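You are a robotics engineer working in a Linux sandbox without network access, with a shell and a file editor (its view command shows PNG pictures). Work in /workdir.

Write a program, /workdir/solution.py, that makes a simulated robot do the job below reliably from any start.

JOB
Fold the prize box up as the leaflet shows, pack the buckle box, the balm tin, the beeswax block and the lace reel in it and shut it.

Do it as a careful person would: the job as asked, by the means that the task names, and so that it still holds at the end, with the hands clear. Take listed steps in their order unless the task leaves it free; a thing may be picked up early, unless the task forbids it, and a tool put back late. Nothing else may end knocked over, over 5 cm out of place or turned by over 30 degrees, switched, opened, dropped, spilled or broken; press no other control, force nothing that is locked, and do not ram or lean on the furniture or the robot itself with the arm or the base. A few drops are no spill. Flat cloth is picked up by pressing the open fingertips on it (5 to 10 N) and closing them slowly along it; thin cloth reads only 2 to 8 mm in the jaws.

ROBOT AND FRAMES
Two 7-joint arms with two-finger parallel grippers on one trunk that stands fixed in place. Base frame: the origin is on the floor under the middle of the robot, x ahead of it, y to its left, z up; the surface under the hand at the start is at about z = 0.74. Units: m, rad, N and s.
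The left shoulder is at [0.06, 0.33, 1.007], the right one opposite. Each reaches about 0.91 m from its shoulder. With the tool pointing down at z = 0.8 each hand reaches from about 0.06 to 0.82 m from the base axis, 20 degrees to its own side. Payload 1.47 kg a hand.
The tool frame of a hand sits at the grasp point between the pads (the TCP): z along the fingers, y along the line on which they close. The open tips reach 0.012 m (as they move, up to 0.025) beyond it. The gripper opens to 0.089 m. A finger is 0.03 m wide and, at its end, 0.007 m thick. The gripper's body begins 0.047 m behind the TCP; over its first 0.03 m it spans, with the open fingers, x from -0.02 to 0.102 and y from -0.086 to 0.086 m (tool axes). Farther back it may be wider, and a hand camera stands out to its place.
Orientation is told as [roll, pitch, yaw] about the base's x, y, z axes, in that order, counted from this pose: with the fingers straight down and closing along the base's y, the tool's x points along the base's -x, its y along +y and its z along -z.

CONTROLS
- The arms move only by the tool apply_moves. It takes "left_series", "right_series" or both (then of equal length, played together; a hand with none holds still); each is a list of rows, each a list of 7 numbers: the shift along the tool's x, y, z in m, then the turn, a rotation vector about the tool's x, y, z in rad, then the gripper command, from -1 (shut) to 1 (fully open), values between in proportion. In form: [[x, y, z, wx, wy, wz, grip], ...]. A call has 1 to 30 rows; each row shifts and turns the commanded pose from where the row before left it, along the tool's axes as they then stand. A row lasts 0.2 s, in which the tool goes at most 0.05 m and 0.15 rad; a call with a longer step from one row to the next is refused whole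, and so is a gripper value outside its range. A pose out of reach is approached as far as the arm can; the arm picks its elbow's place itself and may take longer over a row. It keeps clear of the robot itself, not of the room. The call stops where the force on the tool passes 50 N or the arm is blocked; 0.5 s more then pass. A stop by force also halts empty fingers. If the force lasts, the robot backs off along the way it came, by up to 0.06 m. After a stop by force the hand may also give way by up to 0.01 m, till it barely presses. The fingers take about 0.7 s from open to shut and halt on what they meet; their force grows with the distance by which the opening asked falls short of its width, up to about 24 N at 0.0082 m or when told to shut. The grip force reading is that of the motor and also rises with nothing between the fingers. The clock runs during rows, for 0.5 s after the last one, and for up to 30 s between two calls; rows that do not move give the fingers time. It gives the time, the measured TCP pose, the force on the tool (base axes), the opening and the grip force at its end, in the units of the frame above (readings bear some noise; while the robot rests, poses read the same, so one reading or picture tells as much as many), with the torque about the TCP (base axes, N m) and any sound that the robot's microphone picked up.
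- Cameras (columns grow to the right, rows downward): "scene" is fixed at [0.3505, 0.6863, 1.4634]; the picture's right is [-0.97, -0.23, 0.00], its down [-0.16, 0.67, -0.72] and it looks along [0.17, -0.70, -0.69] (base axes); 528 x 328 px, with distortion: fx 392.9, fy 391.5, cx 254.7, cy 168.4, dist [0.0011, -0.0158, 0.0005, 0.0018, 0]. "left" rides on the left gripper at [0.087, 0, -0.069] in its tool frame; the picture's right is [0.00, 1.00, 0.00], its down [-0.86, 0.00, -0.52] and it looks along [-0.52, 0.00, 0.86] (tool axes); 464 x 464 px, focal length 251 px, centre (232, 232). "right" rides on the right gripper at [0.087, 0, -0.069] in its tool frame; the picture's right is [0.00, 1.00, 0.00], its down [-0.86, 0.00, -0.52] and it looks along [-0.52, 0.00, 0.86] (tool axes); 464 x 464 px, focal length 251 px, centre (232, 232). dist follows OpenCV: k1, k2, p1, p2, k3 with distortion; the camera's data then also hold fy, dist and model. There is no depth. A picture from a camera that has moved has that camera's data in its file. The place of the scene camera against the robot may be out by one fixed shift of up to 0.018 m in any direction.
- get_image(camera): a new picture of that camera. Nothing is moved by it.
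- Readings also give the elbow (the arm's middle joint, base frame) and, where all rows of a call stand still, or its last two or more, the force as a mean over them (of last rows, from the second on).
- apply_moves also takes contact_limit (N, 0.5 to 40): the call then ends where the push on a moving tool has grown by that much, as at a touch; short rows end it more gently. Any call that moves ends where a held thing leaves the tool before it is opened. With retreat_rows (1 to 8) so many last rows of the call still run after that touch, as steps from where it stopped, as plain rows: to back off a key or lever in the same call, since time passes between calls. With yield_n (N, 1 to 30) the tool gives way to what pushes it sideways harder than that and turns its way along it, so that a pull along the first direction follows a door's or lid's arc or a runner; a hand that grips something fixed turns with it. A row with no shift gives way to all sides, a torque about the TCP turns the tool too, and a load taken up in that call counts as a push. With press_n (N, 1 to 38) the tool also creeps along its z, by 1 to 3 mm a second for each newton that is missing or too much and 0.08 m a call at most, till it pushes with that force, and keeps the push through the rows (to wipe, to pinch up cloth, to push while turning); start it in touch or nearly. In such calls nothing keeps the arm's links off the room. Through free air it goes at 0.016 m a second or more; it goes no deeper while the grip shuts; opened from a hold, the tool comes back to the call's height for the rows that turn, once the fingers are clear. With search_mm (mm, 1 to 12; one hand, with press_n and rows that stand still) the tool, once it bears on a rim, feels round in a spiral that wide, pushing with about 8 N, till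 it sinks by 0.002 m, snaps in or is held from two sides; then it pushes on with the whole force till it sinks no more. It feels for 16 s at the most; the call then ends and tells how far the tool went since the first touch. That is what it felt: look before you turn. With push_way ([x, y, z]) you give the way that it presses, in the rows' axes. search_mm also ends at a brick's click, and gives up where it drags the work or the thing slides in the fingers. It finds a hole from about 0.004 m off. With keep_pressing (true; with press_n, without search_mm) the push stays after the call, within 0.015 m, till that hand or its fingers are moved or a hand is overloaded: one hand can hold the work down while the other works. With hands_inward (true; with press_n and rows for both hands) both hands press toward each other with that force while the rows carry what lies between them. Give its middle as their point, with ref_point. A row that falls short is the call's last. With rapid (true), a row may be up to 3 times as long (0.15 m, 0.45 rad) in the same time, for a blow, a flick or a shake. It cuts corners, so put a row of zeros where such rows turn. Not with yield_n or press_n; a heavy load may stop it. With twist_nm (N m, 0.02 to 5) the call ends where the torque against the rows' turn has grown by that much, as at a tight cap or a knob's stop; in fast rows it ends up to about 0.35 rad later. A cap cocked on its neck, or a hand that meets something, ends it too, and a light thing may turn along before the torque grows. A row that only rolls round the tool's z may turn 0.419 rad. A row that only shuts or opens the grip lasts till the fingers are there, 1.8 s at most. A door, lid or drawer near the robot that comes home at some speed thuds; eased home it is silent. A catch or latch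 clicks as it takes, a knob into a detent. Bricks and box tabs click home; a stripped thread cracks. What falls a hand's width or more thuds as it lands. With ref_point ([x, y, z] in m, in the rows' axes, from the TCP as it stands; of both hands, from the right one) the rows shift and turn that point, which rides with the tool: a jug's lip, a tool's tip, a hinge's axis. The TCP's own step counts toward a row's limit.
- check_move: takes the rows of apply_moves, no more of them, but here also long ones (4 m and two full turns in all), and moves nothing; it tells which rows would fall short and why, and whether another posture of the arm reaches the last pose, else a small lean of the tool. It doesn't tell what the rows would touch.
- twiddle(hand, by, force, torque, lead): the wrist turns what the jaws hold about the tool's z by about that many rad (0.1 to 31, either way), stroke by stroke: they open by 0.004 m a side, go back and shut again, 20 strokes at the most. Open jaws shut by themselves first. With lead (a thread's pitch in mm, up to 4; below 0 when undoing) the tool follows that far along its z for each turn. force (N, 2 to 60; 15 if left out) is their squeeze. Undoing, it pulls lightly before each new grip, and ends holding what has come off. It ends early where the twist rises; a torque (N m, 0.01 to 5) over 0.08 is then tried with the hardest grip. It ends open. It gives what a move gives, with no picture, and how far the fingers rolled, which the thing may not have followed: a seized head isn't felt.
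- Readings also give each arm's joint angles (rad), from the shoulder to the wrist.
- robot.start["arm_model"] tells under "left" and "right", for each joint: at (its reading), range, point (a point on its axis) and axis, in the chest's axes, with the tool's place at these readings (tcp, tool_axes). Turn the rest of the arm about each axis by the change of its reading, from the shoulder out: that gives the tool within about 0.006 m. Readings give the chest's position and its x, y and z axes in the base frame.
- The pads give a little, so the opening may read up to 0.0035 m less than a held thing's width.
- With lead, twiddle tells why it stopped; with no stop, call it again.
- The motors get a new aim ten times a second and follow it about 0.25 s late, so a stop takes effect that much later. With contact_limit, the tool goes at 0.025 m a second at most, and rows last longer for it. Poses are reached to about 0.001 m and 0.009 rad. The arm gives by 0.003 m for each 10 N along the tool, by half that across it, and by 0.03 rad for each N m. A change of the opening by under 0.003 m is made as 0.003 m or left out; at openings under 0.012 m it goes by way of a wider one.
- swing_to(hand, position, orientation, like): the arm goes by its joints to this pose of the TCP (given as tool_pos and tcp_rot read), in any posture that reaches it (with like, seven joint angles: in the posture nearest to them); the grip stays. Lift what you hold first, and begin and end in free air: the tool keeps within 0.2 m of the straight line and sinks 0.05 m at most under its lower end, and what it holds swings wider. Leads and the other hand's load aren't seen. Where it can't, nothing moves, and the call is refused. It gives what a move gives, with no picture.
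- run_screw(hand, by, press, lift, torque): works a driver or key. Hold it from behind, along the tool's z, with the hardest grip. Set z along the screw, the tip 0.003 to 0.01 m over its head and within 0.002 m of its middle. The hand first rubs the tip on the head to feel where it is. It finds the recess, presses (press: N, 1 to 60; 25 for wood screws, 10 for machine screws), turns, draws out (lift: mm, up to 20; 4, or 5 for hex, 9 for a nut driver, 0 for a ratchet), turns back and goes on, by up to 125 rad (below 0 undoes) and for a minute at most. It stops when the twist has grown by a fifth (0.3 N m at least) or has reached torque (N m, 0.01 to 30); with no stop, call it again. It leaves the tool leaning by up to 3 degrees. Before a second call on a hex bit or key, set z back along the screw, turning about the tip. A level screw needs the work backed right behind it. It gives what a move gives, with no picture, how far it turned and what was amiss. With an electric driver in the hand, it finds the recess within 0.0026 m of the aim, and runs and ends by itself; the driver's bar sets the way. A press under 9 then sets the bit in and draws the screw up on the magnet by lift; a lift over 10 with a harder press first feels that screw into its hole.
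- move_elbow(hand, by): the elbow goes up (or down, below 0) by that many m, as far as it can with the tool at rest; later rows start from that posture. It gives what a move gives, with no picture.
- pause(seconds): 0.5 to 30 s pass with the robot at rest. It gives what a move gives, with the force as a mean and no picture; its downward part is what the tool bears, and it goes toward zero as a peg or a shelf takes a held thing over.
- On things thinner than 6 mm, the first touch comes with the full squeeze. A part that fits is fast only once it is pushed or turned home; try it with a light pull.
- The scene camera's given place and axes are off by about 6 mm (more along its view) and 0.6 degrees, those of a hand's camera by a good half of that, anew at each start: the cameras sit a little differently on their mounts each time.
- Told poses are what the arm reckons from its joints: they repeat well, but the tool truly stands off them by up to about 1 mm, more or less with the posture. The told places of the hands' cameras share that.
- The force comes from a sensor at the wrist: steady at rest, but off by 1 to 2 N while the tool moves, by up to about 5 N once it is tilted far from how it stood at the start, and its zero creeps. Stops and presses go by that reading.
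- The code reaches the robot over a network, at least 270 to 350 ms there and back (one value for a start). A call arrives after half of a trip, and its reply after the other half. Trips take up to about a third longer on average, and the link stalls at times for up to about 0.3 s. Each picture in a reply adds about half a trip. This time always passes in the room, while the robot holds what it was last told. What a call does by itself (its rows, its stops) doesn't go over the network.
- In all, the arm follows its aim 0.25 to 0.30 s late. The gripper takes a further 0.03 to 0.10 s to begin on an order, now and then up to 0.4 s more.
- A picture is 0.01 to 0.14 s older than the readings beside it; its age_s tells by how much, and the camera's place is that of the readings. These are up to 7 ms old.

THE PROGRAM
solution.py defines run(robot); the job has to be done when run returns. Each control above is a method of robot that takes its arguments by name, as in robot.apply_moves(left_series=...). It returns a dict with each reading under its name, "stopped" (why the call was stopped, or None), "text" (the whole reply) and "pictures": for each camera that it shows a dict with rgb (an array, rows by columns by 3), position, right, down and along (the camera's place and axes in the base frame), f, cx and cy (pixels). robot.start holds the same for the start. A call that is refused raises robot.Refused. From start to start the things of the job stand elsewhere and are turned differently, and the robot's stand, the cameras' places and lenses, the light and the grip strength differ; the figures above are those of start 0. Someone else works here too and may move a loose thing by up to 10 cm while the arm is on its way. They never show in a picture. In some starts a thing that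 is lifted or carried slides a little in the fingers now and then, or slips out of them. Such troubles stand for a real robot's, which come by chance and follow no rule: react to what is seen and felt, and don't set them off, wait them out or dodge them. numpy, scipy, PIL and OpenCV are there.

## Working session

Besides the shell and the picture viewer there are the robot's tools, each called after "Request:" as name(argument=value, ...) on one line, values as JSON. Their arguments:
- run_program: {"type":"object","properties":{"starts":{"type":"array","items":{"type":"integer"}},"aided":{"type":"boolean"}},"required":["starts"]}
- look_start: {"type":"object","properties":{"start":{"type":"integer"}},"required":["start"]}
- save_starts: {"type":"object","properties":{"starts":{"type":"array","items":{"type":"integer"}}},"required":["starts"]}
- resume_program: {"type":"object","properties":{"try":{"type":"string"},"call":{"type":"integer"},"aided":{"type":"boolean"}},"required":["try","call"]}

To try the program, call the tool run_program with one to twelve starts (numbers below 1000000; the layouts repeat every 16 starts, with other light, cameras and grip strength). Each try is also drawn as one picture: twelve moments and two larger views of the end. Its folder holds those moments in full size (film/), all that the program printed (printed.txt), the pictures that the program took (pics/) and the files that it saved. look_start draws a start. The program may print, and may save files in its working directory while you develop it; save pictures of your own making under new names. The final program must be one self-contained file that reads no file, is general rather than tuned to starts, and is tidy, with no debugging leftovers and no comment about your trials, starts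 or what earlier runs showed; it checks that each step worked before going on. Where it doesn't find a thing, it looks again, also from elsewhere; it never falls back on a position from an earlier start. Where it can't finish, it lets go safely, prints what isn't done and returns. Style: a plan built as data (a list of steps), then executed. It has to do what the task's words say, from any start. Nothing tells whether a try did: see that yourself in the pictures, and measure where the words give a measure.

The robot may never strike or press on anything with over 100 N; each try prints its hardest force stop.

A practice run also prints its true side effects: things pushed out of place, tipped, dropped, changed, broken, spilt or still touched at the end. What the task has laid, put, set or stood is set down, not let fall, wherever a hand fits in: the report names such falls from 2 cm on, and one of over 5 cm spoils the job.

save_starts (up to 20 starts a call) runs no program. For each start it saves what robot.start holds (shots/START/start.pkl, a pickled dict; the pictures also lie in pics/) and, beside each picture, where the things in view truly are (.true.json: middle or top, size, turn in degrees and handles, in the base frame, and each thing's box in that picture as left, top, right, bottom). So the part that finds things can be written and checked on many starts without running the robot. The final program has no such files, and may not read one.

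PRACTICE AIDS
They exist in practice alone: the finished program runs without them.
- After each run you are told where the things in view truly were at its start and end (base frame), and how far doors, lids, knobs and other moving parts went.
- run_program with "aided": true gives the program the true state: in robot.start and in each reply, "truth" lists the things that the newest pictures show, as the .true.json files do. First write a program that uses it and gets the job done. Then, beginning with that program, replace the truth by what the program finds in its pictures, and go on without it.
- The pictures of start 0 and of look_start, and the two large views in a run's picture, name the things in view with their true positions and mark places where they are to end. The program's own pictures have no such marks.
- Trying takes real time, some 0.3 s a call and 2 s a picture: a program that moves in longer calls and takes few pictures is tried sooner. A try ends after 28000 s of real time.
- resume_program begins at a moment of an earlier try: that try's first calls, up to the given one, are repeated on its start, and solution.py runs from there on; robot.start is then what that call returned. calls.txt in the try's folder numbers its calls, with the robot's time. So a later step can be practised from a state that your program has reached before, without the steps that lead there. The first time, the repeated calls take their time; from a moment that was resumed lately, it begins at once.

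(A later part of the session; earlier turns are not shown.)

```bash
cd /workdir && cat src/see.py
```

```text
def strip(x0, x1, y0, y1):
    return [(x0, y0), (x1, y0), (x1, y1), (x0, y1)]


def panels():
    """The flat blank: for each panel its parent, a point of its hinge, the way it points and its outline."""
    found = {
        "base": (None, (0, 0), 0, strip(-91.5, 91.5, -76.5, 76.5)),
        "front wall": ("base", (0, -76.5), 270, strip(-91.5, 91.5, -76.5, -125.5)),
        "wall top": ("front wall", (0, -125.5), 270, strip(-90, 90, -125.5, -132.2)),
        "inner wall": ("wall top", (0, -132.2), 270, [(88.5, -132.2), (86, -179), (-86, -179), (-88.5, -132.2)]),
        "back wall": ("base", (0, 76.5), 90, strip(-91.5, 91.5, 76.5, 126)),
        "lid": ("back wall", (0, 126), 90, strip(-87, 87, 126, 269)),
        "flap": ("lid", (0, 269), 90, [(81, 269), (70, 309), (-70, 309), (-81, 269)])}
    for hand, s in SIGN.items():
        for name, parent, hinge, out, outline in (
                (" side", "base", (91.5, 0), OUT[hand], strip(91.5, 140.5, -73.2, 73.2)),
                (" front ear", hand + " side", (0, -73.2), 270,
                 [(93, -73.2), (139.5, -73.2), (138.5, -113), (128, -132), (94, -132)]),
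                (" back ear", hand + " side", (0, 73.2), 90,
                 [(93, 73.2), (139.5, 73.2), (138.5, 111), (128, 128.5), (94, 128.5)]),
                (" wing", "lid", (87, 0), OUT[hand],
                 [(87, 129), (103, 140), (117, 156), (126, 175), (126, 245.5), (87, 262.5)]),
                (" tab", "inner wall", (0, -179), 270, strip(33, 69, -179, -181.8))):
            found[hand + name] = (parent, (s * hinge[0], hinge[1]), out, [(s * x, y) for x, y in outline])
    return found


PANELS = panels()
# The rolled front shows best by the inner rim of its top; so its model leans in as far as that rim.
LOCKED = {"front wall": 100, "wall top": 80, "inner wall": 90, "left side": 90, "right side": 90,
          "left front ear": 125, "right front ear": 125}


def rim_marks(pitch=5.0):
    """Marks along the rims of all panels: the panel's number, the place and the step to the next mark."""
    marks = []
    for number, (_, _, _, outline) in enumerate(PANELS.values()):
        for a, b in zip(outline, outline[1:] + outline[:1]):
            a, b = vec(*a, 1.5), vec(*b, 1.5)
            n = max(1, round(np.linalg.norm(b - a) / pitch))
            marks += [(number, a + (b - a) * (i + 0.5) / n, (b - a) / n) for i in range(n)]
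    return map(np.array, zip(*marks))


OWNER, MARKS, STEPS = rim_marks()
CUT = np.array([name.endswith(("side", "ear", "wing", "flap")) for name in PANELS])[OWNER]


def sample(image, pixels):
    pixels = pixels.astype(np.float32)
    found = cv2.remap(image, pixels.reshape(len(pixels), -1, 2), None, cv2.INTER_LINEAR)
    return found.reshape(pixels.shape[:-1] + image.shape[2:])


def grown(mask, px):
    """The mask grown by so many pixels, or shrunk if that is below zero."""
    disc = cv2.getStructuringElement(cv2.MORPH_ELLIPSE, (2 * abs(px) + 1,) * 2)
    return (cv2.dilate if px > 0 else cv2.erode)(mask.astype(np.uint8), disc) > 0


class Camera:
    def __init__(self, position, axes, focal=250.0, centre=(232, 232)):
        self.position, self.axes, self.focal, self.centre = position, axes, focal, vec(*centre)

    def pixels(self, points):
        d = (points - self.position) @ self.axes
        return self.focal * d[..., :2] / np.maximum(d[..., 2:], 20.0) + self.centre

    def places(self, pixels, z):
        """Where the rays of these pixels meet the plane z above the table."""
        flat = (pixels - self.centre) / self.focal
        rays = np.concatenate([flat, np.ones_like(flat[..., :1])], -1) @ self.axes.T
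        return self.position + rays * (TABLE + z - self.position[2]) / np.minimum(rays[..., 2:], -0.05)

    def reseated(self, mount):
        return Camera(self.position + self.axes @ mount[:3], self.axes @ turn(mount[3:]), self.focal, self.centre)


class View:
    """A hand's picture. Its shade is high on wood and lower on card, whatever the wood's grain."""

    def __init__(self, hand, picture, mount):
        self.hand, axes = hand, np.array([picture["right"], picture["down"], picture["along"]], float).T
        self.told = Camera(1000 * vec(*picture["position"]), axes, picture["f"], (picture["cx"], picture["cy"]))
        self.camera = self.told.reseated(mount)
        self.rgb = cv2.GaussianBlur(picture["rgb"].astype(np.float32), (0, 0), 0.7)
        red, green, blue = self.rgb.transpose(2, 0, 1)
        wood = np.maximum(red + 0.5 * green - 0.85 * blue, 0)
        wood /= np.percentile(wood[:280], 88) + 1
        self.shade = np.log(wood + 0.15)
        self.groove = cv2.dilate(cv2.morphologyEx(self.shade, cv2.MORPH_BLACKHAT, np.ones((5, 5))), np.ones((3, 3)))
        bright = self.rgb.max(2)
        clear = ~grown(grown(bright < 0.33 * np.percentile(bright, 90), -3), 8)
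        clear[:4] = clear[385:] = clear[:, :4] = clear[:, -4:] = False
        self.clear = clear.astype(np.float32)
        brown = (red - blue > 0.16 * red) & (green > blue) & (red > 0.97 * green)
        self.brown, self.tan = brown.astype(np.float32), (brown & (wood > 0.42)).astype(np.float32)

    def steps(self, pixels, normals, reach):
        """How the shade rises along each normal, at offsets of up to `reach` pixels."""
        offsets = np.arange(-reach - 1.5, reach + 1.6, 0.5)
        pixels = pixels[:, None] + offsets[:, None] * normals[:, None]
        line, brown = sample(self.shade, pixels), sample(self.brown, pixels)
        return offsets[3:-3], (line[:, 6:] - line[:, :-6]) * (brown[:, :-6] > 0.5)


class Box:
    """The box as it is believed to stand: its frame and the angles of its hinges."""

    def __init__(self, frame, angles=()):
        self.frame, self.angles = frame, {**dict.fromkeys(PANELS, 0.0), **dict(angles)}
        placed = {None: (frame.axes, frame.origin)}
        for name, (parent, hinge, out, _) in PANELS.items():
            (axes, origin), hinge = placed[parent], vec(*hinge, 1.5)
            bent = axes @ turn(way(out - 90) * self.angles[name]) if self.angles[name] else axes
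            placed[name] = (bent, origin + (axes - bent) @ hinge)
        self.axes, self.origins = map(np.array, zip(*[placed[name] for name in PANELS]))

    def folded(self, angles):
        return Box(self.frame, {**self.angles, **angles})

    @property
    def top(self):
        return max(self.marks()[:, 2].max() - TABLE, 52.0)

    def marks(self, which=slice(None), offset=0.0):
        owner = OWNER[which]
        return np.einsum("nij,nj->ni", self.axes[owner], MARKS[which] + offset) + self.origins[owner]

    def rims(self, camera):
        """The marks' pixels, the rims' normals there and the pixels from mark to mark."""
        pixels = camera.pixels(self.marks())
        along = camera.pixels(self.marks(offset=STEPS)) - pixels
        length = np.linalg.norm(along, axis=1) + 1e-6
        return pixels, along[:, ::-1] * (1, -1) / length[:, None], length

    def silhouette(self, camera):
        """The marks on the box's outline in a picture: numbers, offsets to the face, pixels, normals, lengths."""
        cover = np.zeros((464, 464), np.uint8)
        for (_, _, _, outline), axes, origin in zip(PANELS.values(), self.axes, self.origins):
            corners = camera.pixels(np.array([(x, y, z) for x, y in outline for z in (0, 3)]) @ axes.T + origin)
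            cv2.fillConvexPoly(cover, cv2.convexHull((16 * corners).astype(np.int32)), 1, shift=4)
        pixels, normals, length = self.rims(camera)
        thick = ((camera.pixels(self.marks(offset=1.5 * UP)) - pixels) * normals).sum(1)
        number = np.tile(np.arange(len(pixels)), 2)
        normals, thick = np.vstack([normals, -normals]), np.hstack([thick, -thick])
        pixels = pixels[number] + abs(thick)[:, None] * normals
        keep = sample(cover, pixels[:, None] + vec(2, 3.5, 5)[:, None] * normals[:, None]).max(1) == 0
        keep &= (abs(pixels - 232).max(1) < 226) & (length[number] > 0.8)
        return number[keep], np.sign(thick[keep])[:, None] * 1.5 * UP, pixels[keep], normals[keep], length[number[keep]]

    def visible(self, view, camera=None):
        """The part of the silhouette that stands against the wood with nothing dark near it."""
        parts = self.silhouette(camera or view.camera)
        pixels, normals = parts[2:4]
        keep = sample(view.clear, pixels) * sample(view.tan, pixels + 6 * normals) > 0.9 if len(pixels) else []
        return [part[keep] for part in parts]

    def support(self, views, slack=1.5):
        """The pixels of outline that the pictures bear out, and those that they should."""
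        found = expected = 0.0
        for view in views:
            _, _, pixels, normals, length = self.visible(view)
            if len(pixels):
                found += length @ np.clip((view.steps(pixels, normals, slack)[1].max(1) - 0.04) / 0.06, 0, 1)
                expected += length.sum()
        return found, expected

    def flutes(self, view):
        """By how many pixels the standing panels' dark cut edges are seen, rather than missed."""
        marks, (pixels, _, length) = self.marks(), self.rims(view.camera)
        rays = marks - view.camera.position
        edge_on = abs((rays * self.axes[OWNER, :, 2]).sum(1)) < 0.7 * np.linalg.norm(rays, axis=1)
        counts = length * edge_on * CUT * (marks[:, 2] > TABLE + 24) * sample(view.clear, pixels)
        return counts @ np.clip((sample(view.groove, pixels) - 0.09) / 0.05, -1, 1)


def fit(box, views, hinges=(), mounts=None, reaches=(10, 7, 4, 3, 2, 2)):
    """Lays the box's outline on the edges in the pictures. Given `mounts`, it corrects these camera seats too."""
    seats, n = list(mounts or ()), 3 + len(hinges)
    start = np.hstack([box.frame.origin[:2], box.frame.yaw, [box.angles[h] for h in hinges], *map((mounts or {}).get, seats)])
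    spread = np.hstack([40, 40, 15, [12] * len(hinges), ([3.5] * 3 + [0.35] * 3) * len(seats)])
    usual = start * (np.arange(len(start)) < n)

    def state(p):
        tried = dict(zip(seats, p[n:].reshape(-1, 6)))
        cameras = [view.told.reseated(tried[view.hand]) if view.hand in tried else view.camera for view in views]
        return Box(Frame(*p[:3]), {**box.angles, **dict(zip(hinges, p[3:]))}), cameras

    p = start.copy()
    for reach in reaches:
        (now, cameras), matches = state(p), []
        for i, (view, camera) in enumerate(zip(views, cameras)):
            number, face, pixels, normals, _ = now.visible(view, camera)
            if len(number):
                offsets, rise = view.steps(pixels, normals, reach)
                best = (np.sqrt(np.maximum(rise, 0)) * np.exp(-0.2 * (offsets / reach) ** 2)).argmax(1)
                trust = np.clip((rise[np.arange(len(best)), best] - 0.04) / 0.08, 0, 1)
                matches.append((i, number, face, pixels + offsets[best, None] * normals, normals, trust))
        if not matches:
            break

        def misses(q):
            there, seen = state(q)
            return np.hstack([((seen[i].pixels(there.marks(number, face)) - edge) * normals).sum(1)
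                              for i, number, face, edge, normals, _ in matches])

        miss, step = misses(p), np.zeros(len(p))
        slopes = np.array([(misses(p + d) - miss) / 0.05 for d in 0.05 * np.eye(len(p))]).T
        for scale in (0.6 * reach, 0.3 * reach, 0.25 * reach):
            weights = np.hstack([m[-1] for m in matches]) / (1 + ((miss + slopes @ step) / scale) ** 2) / 4
            step = -np.linalg.solve((slopes.T * weights) @ slopes + np.diag(spread ** -2),
                                    (slopes.T * weights) @ miss + (p - usual) / spread ** 2)
        p += step
    box, cameras = state(p)
    if mounts:
        mounts.update(zip(seats, p[n:].reshape(-1, 6)))
        for view, camera in zip(views, cameras):
            view.camera = camera
    return box


CELL = 4.0
GRID = np.stack(np.meshgrid(np.arange(100, 1000, CELL), np.arange(-760, 640, CELL), [TABLE], indexing="ij"), -1)[:, :, 0]


def from_above(view, z):
    """The pixels of the grid's cells, and how well the picture shows each."""
    pixels = view.camera.pixels(GRID + z * UP)
    rays = GRID + z * UP - view.camera.position
    steep = (rays[..., 2] / np.linalg.norm(rays, axis=-1)) ** 4
    return pixels, (steep * (rays @ view.camera.axes[:, 2] > 30) * (sample(view.clear, pixels) > 0.99)).astype(np.float32)


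def search(box, views):
    """Finds the box anywhere on the table by matching its outline, at every turn, to the edges in the pictures."""
    z = 0.4 * np.percentile(box.marks()[:, 2] - TABLE, 80)
    field, weight = np.zeros((3, *GRID.shape[:2]), np.float32), 1e-3
    for view in views:
        pixels, shown = from_above(view, z)
        brown = sample(view.brown, pixels)
        rise = np.array(np.gradient(cv2.GaussianBlur(sample(view.shade, pixels), (0, 0), 0.8)))
        field[:2] += shown * grown(brown > 0.5, -2) * rise / np.maximum(np.hypot(*rise), 0.05)
        field[2] += shown * (1 - brown)
        weight = weight + shown
    field = [cv2.GaussianBlur(part / weight, (0, 0), 1.2) for part in field]
    above, model = Camera(vec(0, 60, TABLE + 330), np.diag([1.0, -1.0, -1.0])), Box(Frame(0, 0, 0), box.angles)
    _, _, pixels, normals, length = model.silhouette(above)
    rim, normals = above.places(pixels, z)[:, :2] - (0, 60), normals * (1, -1) * length[:, None]
    inside = 0.9 * (model.marks()[:, :2] - (0, 60))
    found = []
    for yaw in range(-300, 60, 4):
        axes, score = turn(UP * yaw)[:2, :2], 0
        for part, places, worth in zip(field, (rim, rim, inside), (*axes @ normals.T, -1.0)):
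            kernel = np.zeros((161, 161), np.float32)
            np.add.at(kernel, tuple(np.rint(places @ axes.T / CELL).astype(int).clip(-80, 80).T + 80), worth)
            score = score + cv2.filter2D(part, -1, kernel, borderType=cv2.BORDER_CONSTANT)
        found.append((score.max(), *GRID[np.unravel_index(score.argmax(), score.shape)][:2] - axes @ (0, 60), yaw))
    peaks = [now for i, now in enumerate(found) if now >= max(found[i - 1], found[(i + 1) % len(found)])]
    fits = [fit(Box(Frame(*pose), box.angles), views) for _, *pose in sorted(peaks)[-4:]]
    return max(fits, key=lambda fitted: merit(fitted, views, 3))


def merit(box, views, slack=1.5):
    found, expected = box.support(views, slack)
    return found - 0.5 * expected + 0.5 * sum(map(box.flutes, views))


def locate(box, views, states, loose):
    """Fits the box's place, picks the likeliest of the states and refines it along with the loose hinges."""
    box = fit(box, views, reaches=(10, 7, 4))
    for choices in states:
        box = max([box] + [box.folded(angles) for angles in choices], key=lambda tried: merit(tried, views, 2))
    return fit(box, views, loose, reaches=(5, 4, 3, 2, 2))


def borne_out(box, views):
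    found, expected = box.support(views, 2)
    return found > max(0.55 * expected, 180)


class Ground:
    """The table as the survey shows it: where its near edge runs and how much room there is at each place."""

    def __init__(self, views):
        free = seen = 0
        for view in views:
            pixels, shown = from_above(view, 0)
            red, green, blue = sample(view.rgb, pixels).transpose(2, 0, 1)
            wood = (sample(view.tan, pixels) > 0.5) & (red - blue > 0.21 * red) | (green > 238)
            free, seen = free + shown * wood, seen + shown
        free, middle = free > 0.5 * seen, abs(GRID[0, :, 1] + 100) < 400
        share = free[:, middle].sum(1) / np.maximum((seen > 0)[:, middle].sum(1), 50)
        self.edge = GRID[np.argmax(share > 0.6), 0, 0]
        blocked = grown(grown(~free & (GRID[..., 0] > self.edge + 25), -2), 2)
        blocked = binary_fill_holes(grown(grown(blocked, 8), -8))
        self.map = CELL * (distance_transform_edt(~blocked) - distance_transform_edt(blocked))

    def room(self, places):
        cells = np.clip(np.rint((places - GRID[0, 0, :2]) / CELL).astype(int), 0, np.array(self.map.shape) - 1)
        return self.map[cells[..., 0], cells[..., 1]]


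Sighting = namedtuple("Sighting", "miss place yaw")


class Thing:
    """A thing to pack: its length and width, its spot in the box, and a score that is about 1 on its colour."""

    HEIGHT = 20.0
    RAYS = np.array([way(a)[:2] for a in range(0, 360, 15)])

    def __init__(self, name, size, spot, colour):
        self.name, self.size, self.spot, self.colour = name, vec(*size), vec(*spot), colour
        self.round = size[0] == size[1]
        self.extents = np.array([self.extent(yaw) for yaw in range(180)])

    def extent(self, yaw, rays=RAYS):
        """How far it reaches from its middle along each ray."""
        if self.round:
            return np.full(len(rays), self.size[0] / 2)
        return abs(rays @ turn(UP * yaw)[:2, :2]) @ self.size / 2

    def match(self, pixels, camera, level):
        """The place and yaw at which its outline best meets that of these pixels."""
        z = level(camera.places(pixels.mean(0), 25))
        rim = camera.places(pixels, z + self.HEIGHT)[:, :2]
        seen, foot = (rim @ self.RAYS.T).max(0), self.RAYS @ camera.position[:2]
        shrink = 1 - self.HEIGHT / (camera.position[2] - TABLE - z)
        middles = np.tile(rim.mean(0), (len(self.extents), 1))
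        for _ in range(4):
            top = middles @ self.RAYS.T + self.extents
            miss = seen - np.maximum(top, foot + shrink * (top - foot))
            middles += 2 * miss @ self.RAYS / len(self.RAYS)
        miss = np.sqrt(np.mean(miss ** 2, 1))
        return Sighting(miss.min(), vec(*middles[miss.argmin()], TABLE + z), float(miss.argmin()))

    def find(self, view, level):
        """The patch of its colour that best has its shape, or None. `level` tells how high things lie at a place."""
        score, found = self.colour(*view.rgb.transpose(2, 0, 1) + 4), []
        for least in (0.45, 0.65, 0.85):
            mask = grown(grown(score > least, 1), -1).astype(np.uint8)
            for patch in cv2.findContours(mask, cv2.RETR_LIST, cv2.CHAIN_APPROX_SIMPLE)[0]:
                hull = cv2.convexHull(patch)
                if cv2.contourArea(hull) < 150 or cv2.contourArea(patch, oriented=True) > 0:
                    continue
                seen = self.match(hull[:, 0].astype(float), view.camera, level)
                if seen.miss < 4:
                    inside = cv2.fillConvexPoly(np.zeros_like(mask), hull, 1) > 0
                    contrast = np.percentile(score[inside], 70) - np.median(score[grown(inside, 6) & ~grown(inside, 2)])
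                    if contrast > 0.3 + 0.05 * seen.miss:
                        found.append(seen._replace(miss=seen.miss + 4 * max(0, 0.6 - contrast)))
        return best_of(found)


def best_of(sightings):
    return min(filter(None, sightings), key=lambda seen: seen.miss, default=None)


THINGS = [Thing("buckle box", (66, 46), (-35, -26), lambda r, g, b: np.minimum(b - r, 2 * (b - g)) / b / 0.48),
          Thing("balm tin", (52, 52), (-42, 32), lambda r, g, b: np.minimum(r - 2 * g + b, r - b) / r / 0.4),
          Thing("beeswax block", (60, 36), (38, 30), lambda r, g, b: (np.minimum(r, g) - b) / g / 0.53),
          Thing("lace reel", (48, 48), (44, -25), lambda r, g, b: (g - np.maximum(r, 0.97 * b)) / g / 0.17)]


def overhead(place, heading, height=330):
    """The pose that has the hand's camera that high over the place."""
    return Frame(*place[:2], 0).pose(UP * height, heading, -13 * way(heading), by=(87, 0, -69 - TIP))


class Eyes:
    """Takes the pictures and keeps what they have shown of the table, the box and the things."""

    def __init__(self, arms):
        self.arms, self.mounts = arms, {hand: np.zeros(6) for hand in HANDS}
        self.box, self.ground, self.things, self.loose = Box(Frame(0, 0, 0)), None, {}, []

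    def view(self, hand):
        return View(hand, self.arms.robot.get_image(camera=hand)["pictures"][hand], self.mounts[hand])

    def go(self, **goals):
        z = self.box.top + 25
        self.arms.move({hand: self.arms.travel(hand, goal, z) + at(40, goal) for hand, goal in goals.items()})
        for hand, goal in goals.items():
            self.arms.unwind(hand, goal)
            self.arms.tare(hand)

    def aside(self, hand):
        """A pose beside the box, out of the other hand's way."""
        x, y, _ = self.box.frame.origin
        return Pose((np.clip(x, 330, 480), np.clip(y - 310 * SIGN[hand], -520, 420), TABLE + 200),
                    np.clip(self.arms.pose[hand].heading, *{"left": (330, 450), "right": (-90, 90)}[hand]))

    def over_box(self, hand, heading):
        frame = self.box.frame
        place = np.clip(frame.point((0, 60, 0))[:2], (300, -400), (560, 100))
        self.go(**{hand: overhead(place, heading + np.clip(frame.yaw, -190, -70)), OTHER[hand]: self.aside(OTHER[hand])})
        return self.view(hand)

    def survey(self):
        """Looks the whole table over."""
        views = []
        for x in (330, 580):
            self.go(left=Pose((x, 210, TABLE + 320), 180), right=Pose((x, -260, TABLE + 320), 180))
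            views += [self.view(hand) for hand in HANDS]
        self.ground = self.ground or Ground(views)
        self.box = search(self.box, views)
        for thing in THINGS:
            self.things[thing] = best_of(thing.find(view, self.level) for view in views)
        found, expected = self.box.support(views, 4)
        if found < max(0.45 * expected, 180):
            raise Trouble("the box is not to be seen")

    def calibrate(self):
        """Finds how the cameras sit on the hands, from views of the flat box from opposite sides."""
        views = [self.over_box(*how) for how in (("left", 360), ("right", 180), ("right", 0))]
        mounts = dict(self.mounts)
        box = fit(self.box, views, mounts=mounts, reaches=(12, 10, 7, 4, 3, 2, 2))
        if not borne_out(box, views):
            raise Trouble("the pictures of the box disagree")
        self.box, self.mounts = box, mounts

    def look(self, states=()):
        """Measures the box, and what lies in it, from above; looks farther afield where it isn't found."""
        for attempt in range(4):
            views, before = [self.over_box("right", 180)], self.box
            box = locate(before, views, states, self.loose)
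            if not borne_out(box, views):
                box = max(box, locate(search(box, views), views, states, self.loose), key=lambda b: merit(b, views))
            self.looked(box, views)
            if borne_out(box, views):
                self.box = box
                if np.linalg.norm(box.frame.origin - before.frame.origin) < 40:
                    self.things.update({thing: thing.find(views[0], self.level) or self.outside(thing) for thing in THINGS})
                    return
            elif attempt < 3:
                self.survey()
        raise Trouble("the box is not to be made out")

    def lid_angle(self):
        """How far the nearly shut lid has come over, by a slanting look from behind."""
        self.go(right=self.box.frame.pose((0, 220, 240), 360, (-10, 32, 0), by=(87, 0, -69 - TIP)))
        box = self.box.folded({"front wall": 90, "wall top": 90, "back wall": 88, "lid": 90})
        box = locate(box, [self.view("right")], [[{"lid": lid} for lid in range(60, 90, 2)]], ())
        self.looked(box, [])
        return 88 + box.angles["lid"]

    def looked(self, box, views):
        pass

    def in_tray(self, place):
        return np.all(abs(self.box.frame.local(place)[:2]) < (90, 75))

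    def outside(self, thing):
        """Where the thing was last seen, unless that was in the box."""
        seen = self.things[thing]
        return seen if seen and not self.in_tray(seen.place) else None

    def level(self, place):
        """How high a thing lies there: on the box's floor, on the board or on the table."""
        return 3.0 if self.in_tray(place) else 12.0 if self.ground.room(place[:2]) < 0 else 0.0

    def seek(self, thing):
        """Looks straight down on the thing with the left hand's camera."""
        for _ in range(4):
            if not self.things[thing]:
                self.survey()
            before = self.things[thing]
            if before:
                self.go(left=overhead(before.place, outward("left", before.place), 260), right=self.aside("right"))
                self.things[thing] = seen = thing.find(self.view("left"), self.level)
                if seen and np.linalg.norm(seen.place - before.place) < 40:
                    return seen
        raise Trouble("the " + thing.name + " is not to be seen")
```

```bash
cd /workdir && cat src/route.py src/job.py src/dev.py src/exp.py
```

```text
def placed(places, points):
    """Where points of the box's frame lie on the table, for many places (x, y, yaw) of the box at once."""
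    (x, y), c, s = np.transpose(points), cos(places[..., 2:]), sin(places[..., 2:])
    return np.stack([places[..., :1] + c * x - s * y, places[..., 1:2] + s * x + c * y], -1)


def stretch(hand, wrists):
    return np.linalg.norm(wrists - SHOULDER[hand], axis=-1).max(-1) - REACH


class Station:
    """How the box has to stand for some steps: its yaw, the room around it and where the wrists must get."""

    def __init__(self, yaws, area, wrists, overhang=None):
        self.yaws, self.wrists, self.overhang = yaws, wrists, overhang
        rim = np.vstack([np.linspace(a, b, 10, endpoint=False) for a, b in zip(area, area[1:] + area[:1])])
        self.area = np.vstack([rim, 0.5 * rim[::5]])

    def wants(self, ground, places):
        """By how many mm each need is missed at these places."""
        low, _, high = self.yaws
        wants = [-ground.room(placed(places, self.area)).min(-1),
                 ground.edge + 20 - placed(places, PANELS["base"][3])[..., 0].min(-1),
                 4 * np.maximum(low - places[..., 2], places[..., 2] - high)]
        for hand, points in self.wrists.items():
            wrists = placed(places, points)
            wants += [stretch(hand, wrists), 125 - wrists[..., 0].min(-1)]
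        if self.overhang:
            wants.append(placed(places, [self.overhang])[..., 0, 0] - ground.edge)
        return np.array(wants)

    def goal(self, ground, frame):
        """The best place for the box, or None if it stands well enough."""
        low, best, high = self.yaws
        places = np.stack(np.meshgrid(np.arange(280, 600, 6.0), np.arange(-400, 120, 8.0), range(low, high, 4)), -1)
        places = places.reshape(-1, 3)
        wants = self.wants(ground, places)
        cost = (np.maximum(wants + 20, 0) ** 2).sum(0) / 20 + 0.4 * abs(places[:, 2] - best)
        choice = (cost + 0.05 * np.linalg.norm(places[:, :2] - frame.origin[:2], axis=1)).argmin()
        return None if self.wants(ground, frame.place).max() < max(0, wants[:, choice].max() + 8) else places[choice]


def route(ground, box, goal):
    """Places on the way to the goal, bowed so that the box keeps clear of things and stays on the table."""
    start, outline = box.frame.place, box.frame.local(box.marks())[::4, :2]
    s = np.linspace(0, 1, 25)[:, None]
    bows = np.array([(x, y, share * (goal - start)[2]) for x in range(-60, 61, 20) for y in range(-160, 41, 20)
                     for share in (-0.25, 0, 0.25)])
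    ways = start + s * (goal - start) + 4 * s * (1 - s) * bows[:, None]
    wants = [20 - ground.room(placed(ways, outline)).min(-1), ground.edge + 90 - ways[..., 0],
             stretch("left", placed(ways, [(0, -73)]))]
    return ways[((np.maximum(wants, 0) ** 2).sum(0).mean(1) + 0.2 * np.linalg.norm(bows, axis=1)).argmin()]


def paced(places, pace=15):
    """The same way in even steps, one for each row."""
    steps = abs(np.diff(places, axis=0))
    gone = np.hstack([0, np.cumsum(np.hypot(*steps[:, :2].T) + 3.3 * steps[:, 2] + 1e-6)])
    marks = np.linspace(0, gone[-1], int(gone[-1] / pace) + 2)[1:]
    return np.transpose([np.interp(marks, gone, column) for column in places.T])


FRONT_NEAR = Station((-118, -90, -70), strip(-175, 175, -190, 150)[:3] + [(140, 320), (-140, 320), (-175, 150)],
                     {"left": [(-114, 0), (-75, 128), (-50, -50), (-150, 125)], "right": [(114, 0), (0, -242), (150, 125)]},
                     overhang=(0, -158))
LID_FAR = Station((-118, -90, -70), [(-110, -100), (110, -100), (180, 190), (140, 320), (-140, 320), (-180, 190)],
                  {"left": [(-114, 205), (-150, 212), (0, -73)], "right": [(114, 205), (150, 212)]})
LID_RIGHT = Station((-200, -180, -156), [(-110, -125), (110, -125), (140, 250), (40, 370), (-40, 370), (-140, 250)],
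                    {"left": [(0, -190), (-45, 35), (45, 35), (0, 123)], "right": [(0, 485), (0, 50), (125, 60)]})


EARS = 55       # an ear turned this far is pushed the rest of the way by its wall
Step = namedtuple("Step", "name station act done states")


def fold_step(name, station, act, wanted, tried=range(0, 126, 5)):
    """A step that is done when the panels rest within the wanted angles."""
    return Step(name, station, act, lambda eyes: all(low <= eyes.box.angles[panel] <= high
                                                     for panel, (low, high) in wanted.items()),
                [[{panel: angle} for angle in tried] for panel in wanted])


def pack_step(thing):
    def packed(eyes):
        seen, frame = eyes.things[thing], eyes.box.frame
        return seen and np.all(abs(frame.local(seen.place)[:2] - (0, 4)) + thing.extent(seen.yaw - frame.yaw, np.eye(2))
                               < (85, 67))

    return Step("pack the " + thing.name, LID_RIGHT, lambda hands: hands.pack(thing), packed, [])


PLAN = [
    *[fold_step(f"fold up the {h} side", FRONT_NEAR, lambda hands, h=h: hands.raise_side(h), {h + " side": (84, 110)})
      for h in ("right", "left")],
    *[fold_step(f"turn in the {h} ears", FRONT_NEAR, lambda hands, h=h: hands.turn_ears(h),
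                {h + " front ear": (EARS, 110), h + " back ear": (EARS, 110)}, range(-30, 91, 6)) for h in HANDS],
    Step("roll the front over and lock its tabs", FRONT_NEAR, Hands.lock_front,
         lambda eyes: eyes.box.angles["inner wall"] == 90,
         [[{"front wall": wall, "wall top": top, "inner wall": inner} for wall in range(0, 73, 8)
           for top, inner in ((0, 0), (25, 0), (55, 5), (30, 60))]]),
    fold_step("raise the back wall", LID_RIGHT, Hands.raise_back, {"back wall": (18, 90)}, range(0, 70, 3)),
    fold_step("lay the lid back", LID_RIGHT, Hands.lay_back, {"back wall": (-5, 13)}, range(0, 50, 3)),
    *[fold_step(f"fold up the {h} wing", LID_FAR, lambda hands, h=h: hands.raise_wing(h), {h + " wing": (88, 115)})
      for h in ("right", "left")],
    fold_step("fold up the flap", LID_RIGHT, Hands.raise_flap, {"flap": (58, 100)}),
    fold_step("raise the lid", LID_RIGHT, Hands.raise_back, {"back wall": (18, 90)}, range(0, 70, 3)),
    *map(pack_step, THINGS),
    Step("shut the lid", LID_RIGHT, Hands.shut,
         lambda eyes: eyes.box.angles["back wall"] + eyes.box.angles["lid"] > 150 and eyes.lid_angle() > 173,
         [[{"back wall": wall, "lid": lid} for wall in range(0, 91, 10) for lid in range(0, 91, 10)]]),
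]


class Job:
    def __init__(self, robot):
        self.arms = Arms(robot)
        self.eyes = Eyes(self.arms)
        self.eyes.bent = {}
        self.hands = Hands(self.arms, self.eyes)
        self.calibrated = False

    def bring(self, station):
        """Slides the box to where the step can be done."""
        eyes = self.eyes
        for _ in range(5):
            goal = station.goal(eyes.ground, eyes.box.frame)
            if goal is None:
                return
            slide = self.hands.swing if eyes.box.angles["inner wall"] == 90 else self.hands.drag
            slide(route(eyes.ground, eyes.box, goal))
            eyes.look()
        raise Trouble("the box does not come to its place")

    def do(self, step):
        """Tries the step till the pictures show it done."""
        eyes, sure = self.eyes, True
        for _ in range(5):
            try:
                if not sure:
                    self.hands.withdraw()
                    eyes.look(step.states) if eyes.ground else None
                    if eyes.ground and step.done(eyes):
                        return True
                sure = False
                if not eyes.ground:
                    eyes.survey()
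                self.bring(step.station)
                if not self.calibrated:
                    eyes.calibrate()
                    self.calibrated = True
                step.act(self.hands)
                eyes.look(step.states)
                if step.done(eyes):
                    return True
                sure = True
                print(step.name + ": not done yet")
            except (Trouble, self.arms.robot.Refused) as trouble:
                print(f"{step.name}: {trouble}")
        return False


def run(robot):
    job = Job(robot)
    for i, step in enumerate(PLAN):
        if not job.do(step):
            job.hands.withdraw()
            print("Not done:", "; ".join(left.name for left in PLAN[i:]))
            break


import pickle, zlib, base64, inspect, time
np.set_printoptions(suppress=True,linewidth=200,precision=1)
SH={'right side':'RS','left side':'LS','right front ear':'RFE','left front ear':'LFE','right back ear':'RBE','left back ear':'LBE','front wall':'FW','wall top':'WT','inner wall':'IW','back wall':'BW','lid':'LID','flap':'FL','right wing':'RW','left wing':'LW'}
TN={k:'prize box '+{'flap':'lid flap','right wing':'right lid wing','left wing':'left lid wing'}.get(k,k) for k in SH}
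DBG={'job':None,'T':{},'ang':{},'looks':[],'step':'','pics':[],'n':0,'log':open('moves.txt','w')}
JOINTS=False; GUIDE=False; RESUME=None; UNTIL=99
def _truth(reply):
    for t in reply.get('truth') or []: DBG['T'][t['name']]=t
def _true_box():
    T=DBG['T']
    if 'prize box' not in T: return None
    t=T['prize box']; return Box(Frame(1000*t['centre'][0],1000*t['centre'][1],wrap(t['yaw'],-130)),{k:T[v]['now'] for k,v in TN.items() if v in T})
def _state():
    b=_true_box(); o=''
    if b is None: return o
    F=DBG['job'].eyes.box.frame; c=F.local(b.frame.origin); o+=f" box({c[0]:.0f},{c[1]:.0f}) {wrap(b.frame.yaw-F.yaw):.0f}/{DBG['T']['prize box'].get('tilt')}"
    for k,v in SH.items():
        if abs(b.angles[k]-DBG['ang'].get(k,0))>=1.5: o+=f" {v}={b.angles[k]:.0f}"; DBG['ang'][k]=b.angles[k]
    return o
def _log(o): DBG['log'].write(o+'\n'); DBG['log'].flush()
def _note(self,part):
    _truth(self.reply); F=DBG['job'].eyes.box.frame
    fr=[f for f in inspect.stack(0)[1:6] if f.function not in('move','_pause')][0]
    o=f"{DBG['n']} {fr.function} t={self.reply['clock']}"
    for h in HANDS:
        f=self.force(h)@F.axes; m=self.measured(h); c=self.pose[h]
        if h in part:
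            t=F.local(m.tip); o+=f" {h[0].upper()}({t[0]:.0f},{t[1]:.0f},{t[2]:.0f}) e{np.linalg.norm(m.tip-c.tip):.0f}"
            if JOINTS or abs(self.reply[h+'_joint angles'][0])>2.2: o+=' q'+','.join(f'{v:.0f}' for v in np.degrees(self.reply[h+'_joint angles']))
            if c.grip>-1 or self.width(h)>1: o+=f" w{self.width(h):.0f}"
        if np.linalg.norm(f)>1.4: o+=f" {h[0]}F({f[0]:.0f},{f[1]:.0f},{f[2]:.0f})"
    notes=' | '.join(l for l in self.reply['text'].split('\n') if not l.startswith(('left_','right_','clock','chest','left joints','right joints')))
    notes=notes.replace("the force on the tool changed by as much as was asked; the commanded pose now lies on the row's line, as far along as the tool got",'touch')
    _log(o+_state()+' '+notes[:260])
    if notes and not notes.endswith('touch') and 'click' not in notes: print('   !',fr.function,self.reply['clock'],notes[:200])
Arms.note=_note
_p0=Arms.pause
def _pause(self,seconds): _p0(self,seconds); self.note({})
Arms.pause=_pause
Hands.felt=lambda self,*a:_log('    felt '+' '.join(f'{v:.1f}' if v is not None else 'None' for v in a))
class _Robot:
    def __init__(self,r): self.r=r; self.start=r.start; self.Refused=r.Refused
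    def __getattr__(self,k):
        def call(**a):
            out=getattr(self.r,k)(**a); DBG['n']+=1; _truth(out)
            if k=='get_image':
                p=dict(out['pictures'][a['camera']]); p['rgb']=cv2.imencode('.png',p['rgb'])[1]
                e=DBG['job'].eyes
                DBG['pics'].append(dict(hand=a['camera'],picture=p,mount=e.mounts.get(a['camera']),step=DBG['step'],n=DBG['n'],T=dict(DBG['T']),place=e.box.frame.place,angles=dict(e.box.angles),loose=list(e.loose),by=[f.function for f in inspect.stack(0)[1:6]]))
            return out
        return call
def _looked(self,box,views):
    t=_true_box(); s=box.support(views,2); o=f"  look {DBG['n']} t={self.arms.reply['clock']:.0f} {box.frame.place.round()} s={s[0]/max(s[1],1):.2f}/{s[1]:.0f}"
    locked=t is not None and t.angles['inner wall']>80 and box.angles['inner wall']==90
    keys=[k for k in SH if not(locked and k in LOCKED)]
    if t is not None:
        c=t.frame.local(box.frame.origin); o+=f" err({c[0]:.1f},{c[1]:.1f},{box.frame.yaw-t.frame.yaw:.1f})"
    for k in keys:
        if (t is not None and abs(t.angles[k]-box.angles[k])>6) or abs(box.angles[k]-DBG.setdefault('shown',{}).get(k,0))>3:
            o+=f" {SH[k]}={box.angles[k]:.0f}"+(f"/{t.angles[k]:.0f}" if t is not None else ''); DBG['shown'][k]=box.angles[k]
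    bad=t is not None and (np.hypot(*c[:2])>6 or abs(box.frame.yaw-t.frame.yaw)>2 or any(abs(t.angles[k]-box.angles[k])>(10 if k in self.loose and 'ear' not in k and k!='flap' else 40) for k in keys))
    if GUIDE and bad:
        box.__init__(t.frame,{**t.angles,**(LOCKED if locked else {})}); o+=' GUIDED'
    if bad or not views: print(o)
    _log(o)
Eyes.looked=_looked
def _save(job,i):
    e=job.eyes
    S=dict(i=i,pose={h:(p.tip,p.heading,p.lean,p.grip) for h,p in job.arms.pose.items()},zero=job.arms.zero,mounts=e.mounts,place=e.box.frame.place,angles=e.box.angles,loose=e.loose,bent=dict(e.bent),cal=job.calibrated,n=DBG['n'],
           things={t.name:tuple(s) if s else None for t,s in e.things.items()},ground=e.ground and (e.ground.edge,e.ground.map.clip(-120,120).astype(np.int8)))
    open('states.txt','a').write(f"{i} {DBG['n']} "+base64.b64encode(zlib.compress(pickle.dumps(S))).decode()+'\n')
def _load(job):
    S=pickle.loads(zlib.decompress(base64.b64decode(RESUME))); e=job.eyes
    job.arms.pose={h:Pose(*p) for h,p in S['pose'].items()}; job.arms.zero=S['zero']; e.mounts=S['mounts']; e.box=Box(Frame(*S["place"]),{**S["angles"],**(LOCKED if S["angles"]["inner wall"]==90 else {})}); e.loose=S['loose']; e.bent=S['bent']; job.calibrated=S['cal']; DBG['n']=S['n']
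    e.things={t:S['things'][t.name] and Sighting(*S['things'][t.name]) for t in THINGS}
    e.ground=Ground.__new__(Ground); e.ground.edge,e.ground.map=S['ground'][0],S['ground'][1].astype(float)
    return S['i']
_i0=Job.__init__; _do0=Job.do; _run0=run
def _init(self,robot):
    _i0(self,robot); DBG['job']=self; DBG['first']=_load(self) if RESUME else 0
def _do(self,step):
    i=[s is step for s in PLAN].index(True)
    if i<DBG['first']: return True
    _save(self,i)
    if i>UNTIL: raise StopIteration
    DBG['step']=step.name; o=f"[{i}] {step.name} (call {DBG['n']})"; _log(o+''.join(' q'+','.join(f'{v:.0f}' for v in np.degrees(self.arms.reply[h+'_joint angles'])) for h in HANDS))
    return _do0(self,step)
Job.__init__=_init; Job.do=_do
def run(robot):
    _truth(robot.start)
    try: _run0(_Robot(robot))
    except StopIteration: pass
    finally: pickle.dump(DBG['pics'],open('pics.pkl','wb'))
def run(robot):
    _truth(robot.start); job=Job(_Robot(robot)); e=job.eyes; _load(job) if RESUME else None
    sgn=-1
    for kw in EXP:
        e.box=_true_box(); a=e.box.frame.place.copy(); g=a+vec(10*sgn,25*sgn,30*sgn)
        job.hands.drag(np.linspace(a,g,20),**kw)
        e.over_box('right',180); b=_true_box().frame.place
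        print(kw,'cmd',g-a,'got',b-a); sgn=-sgn
A=((-30,-20),(55,230)); C=((-80,-66),(76,258))
EXP=[dict(spots=A,forces=(9,9))]*2+[dict(spots=A,forces=(4,14))]*2+[dict(spots=C,forces=(9,9))]*2+[dict(spots=C,forces=(4,4))]*2+[dict(spots=A,forces=(9,9),pace=6)]*2+[dict(spots=C,forces=(6,16))]*2
```

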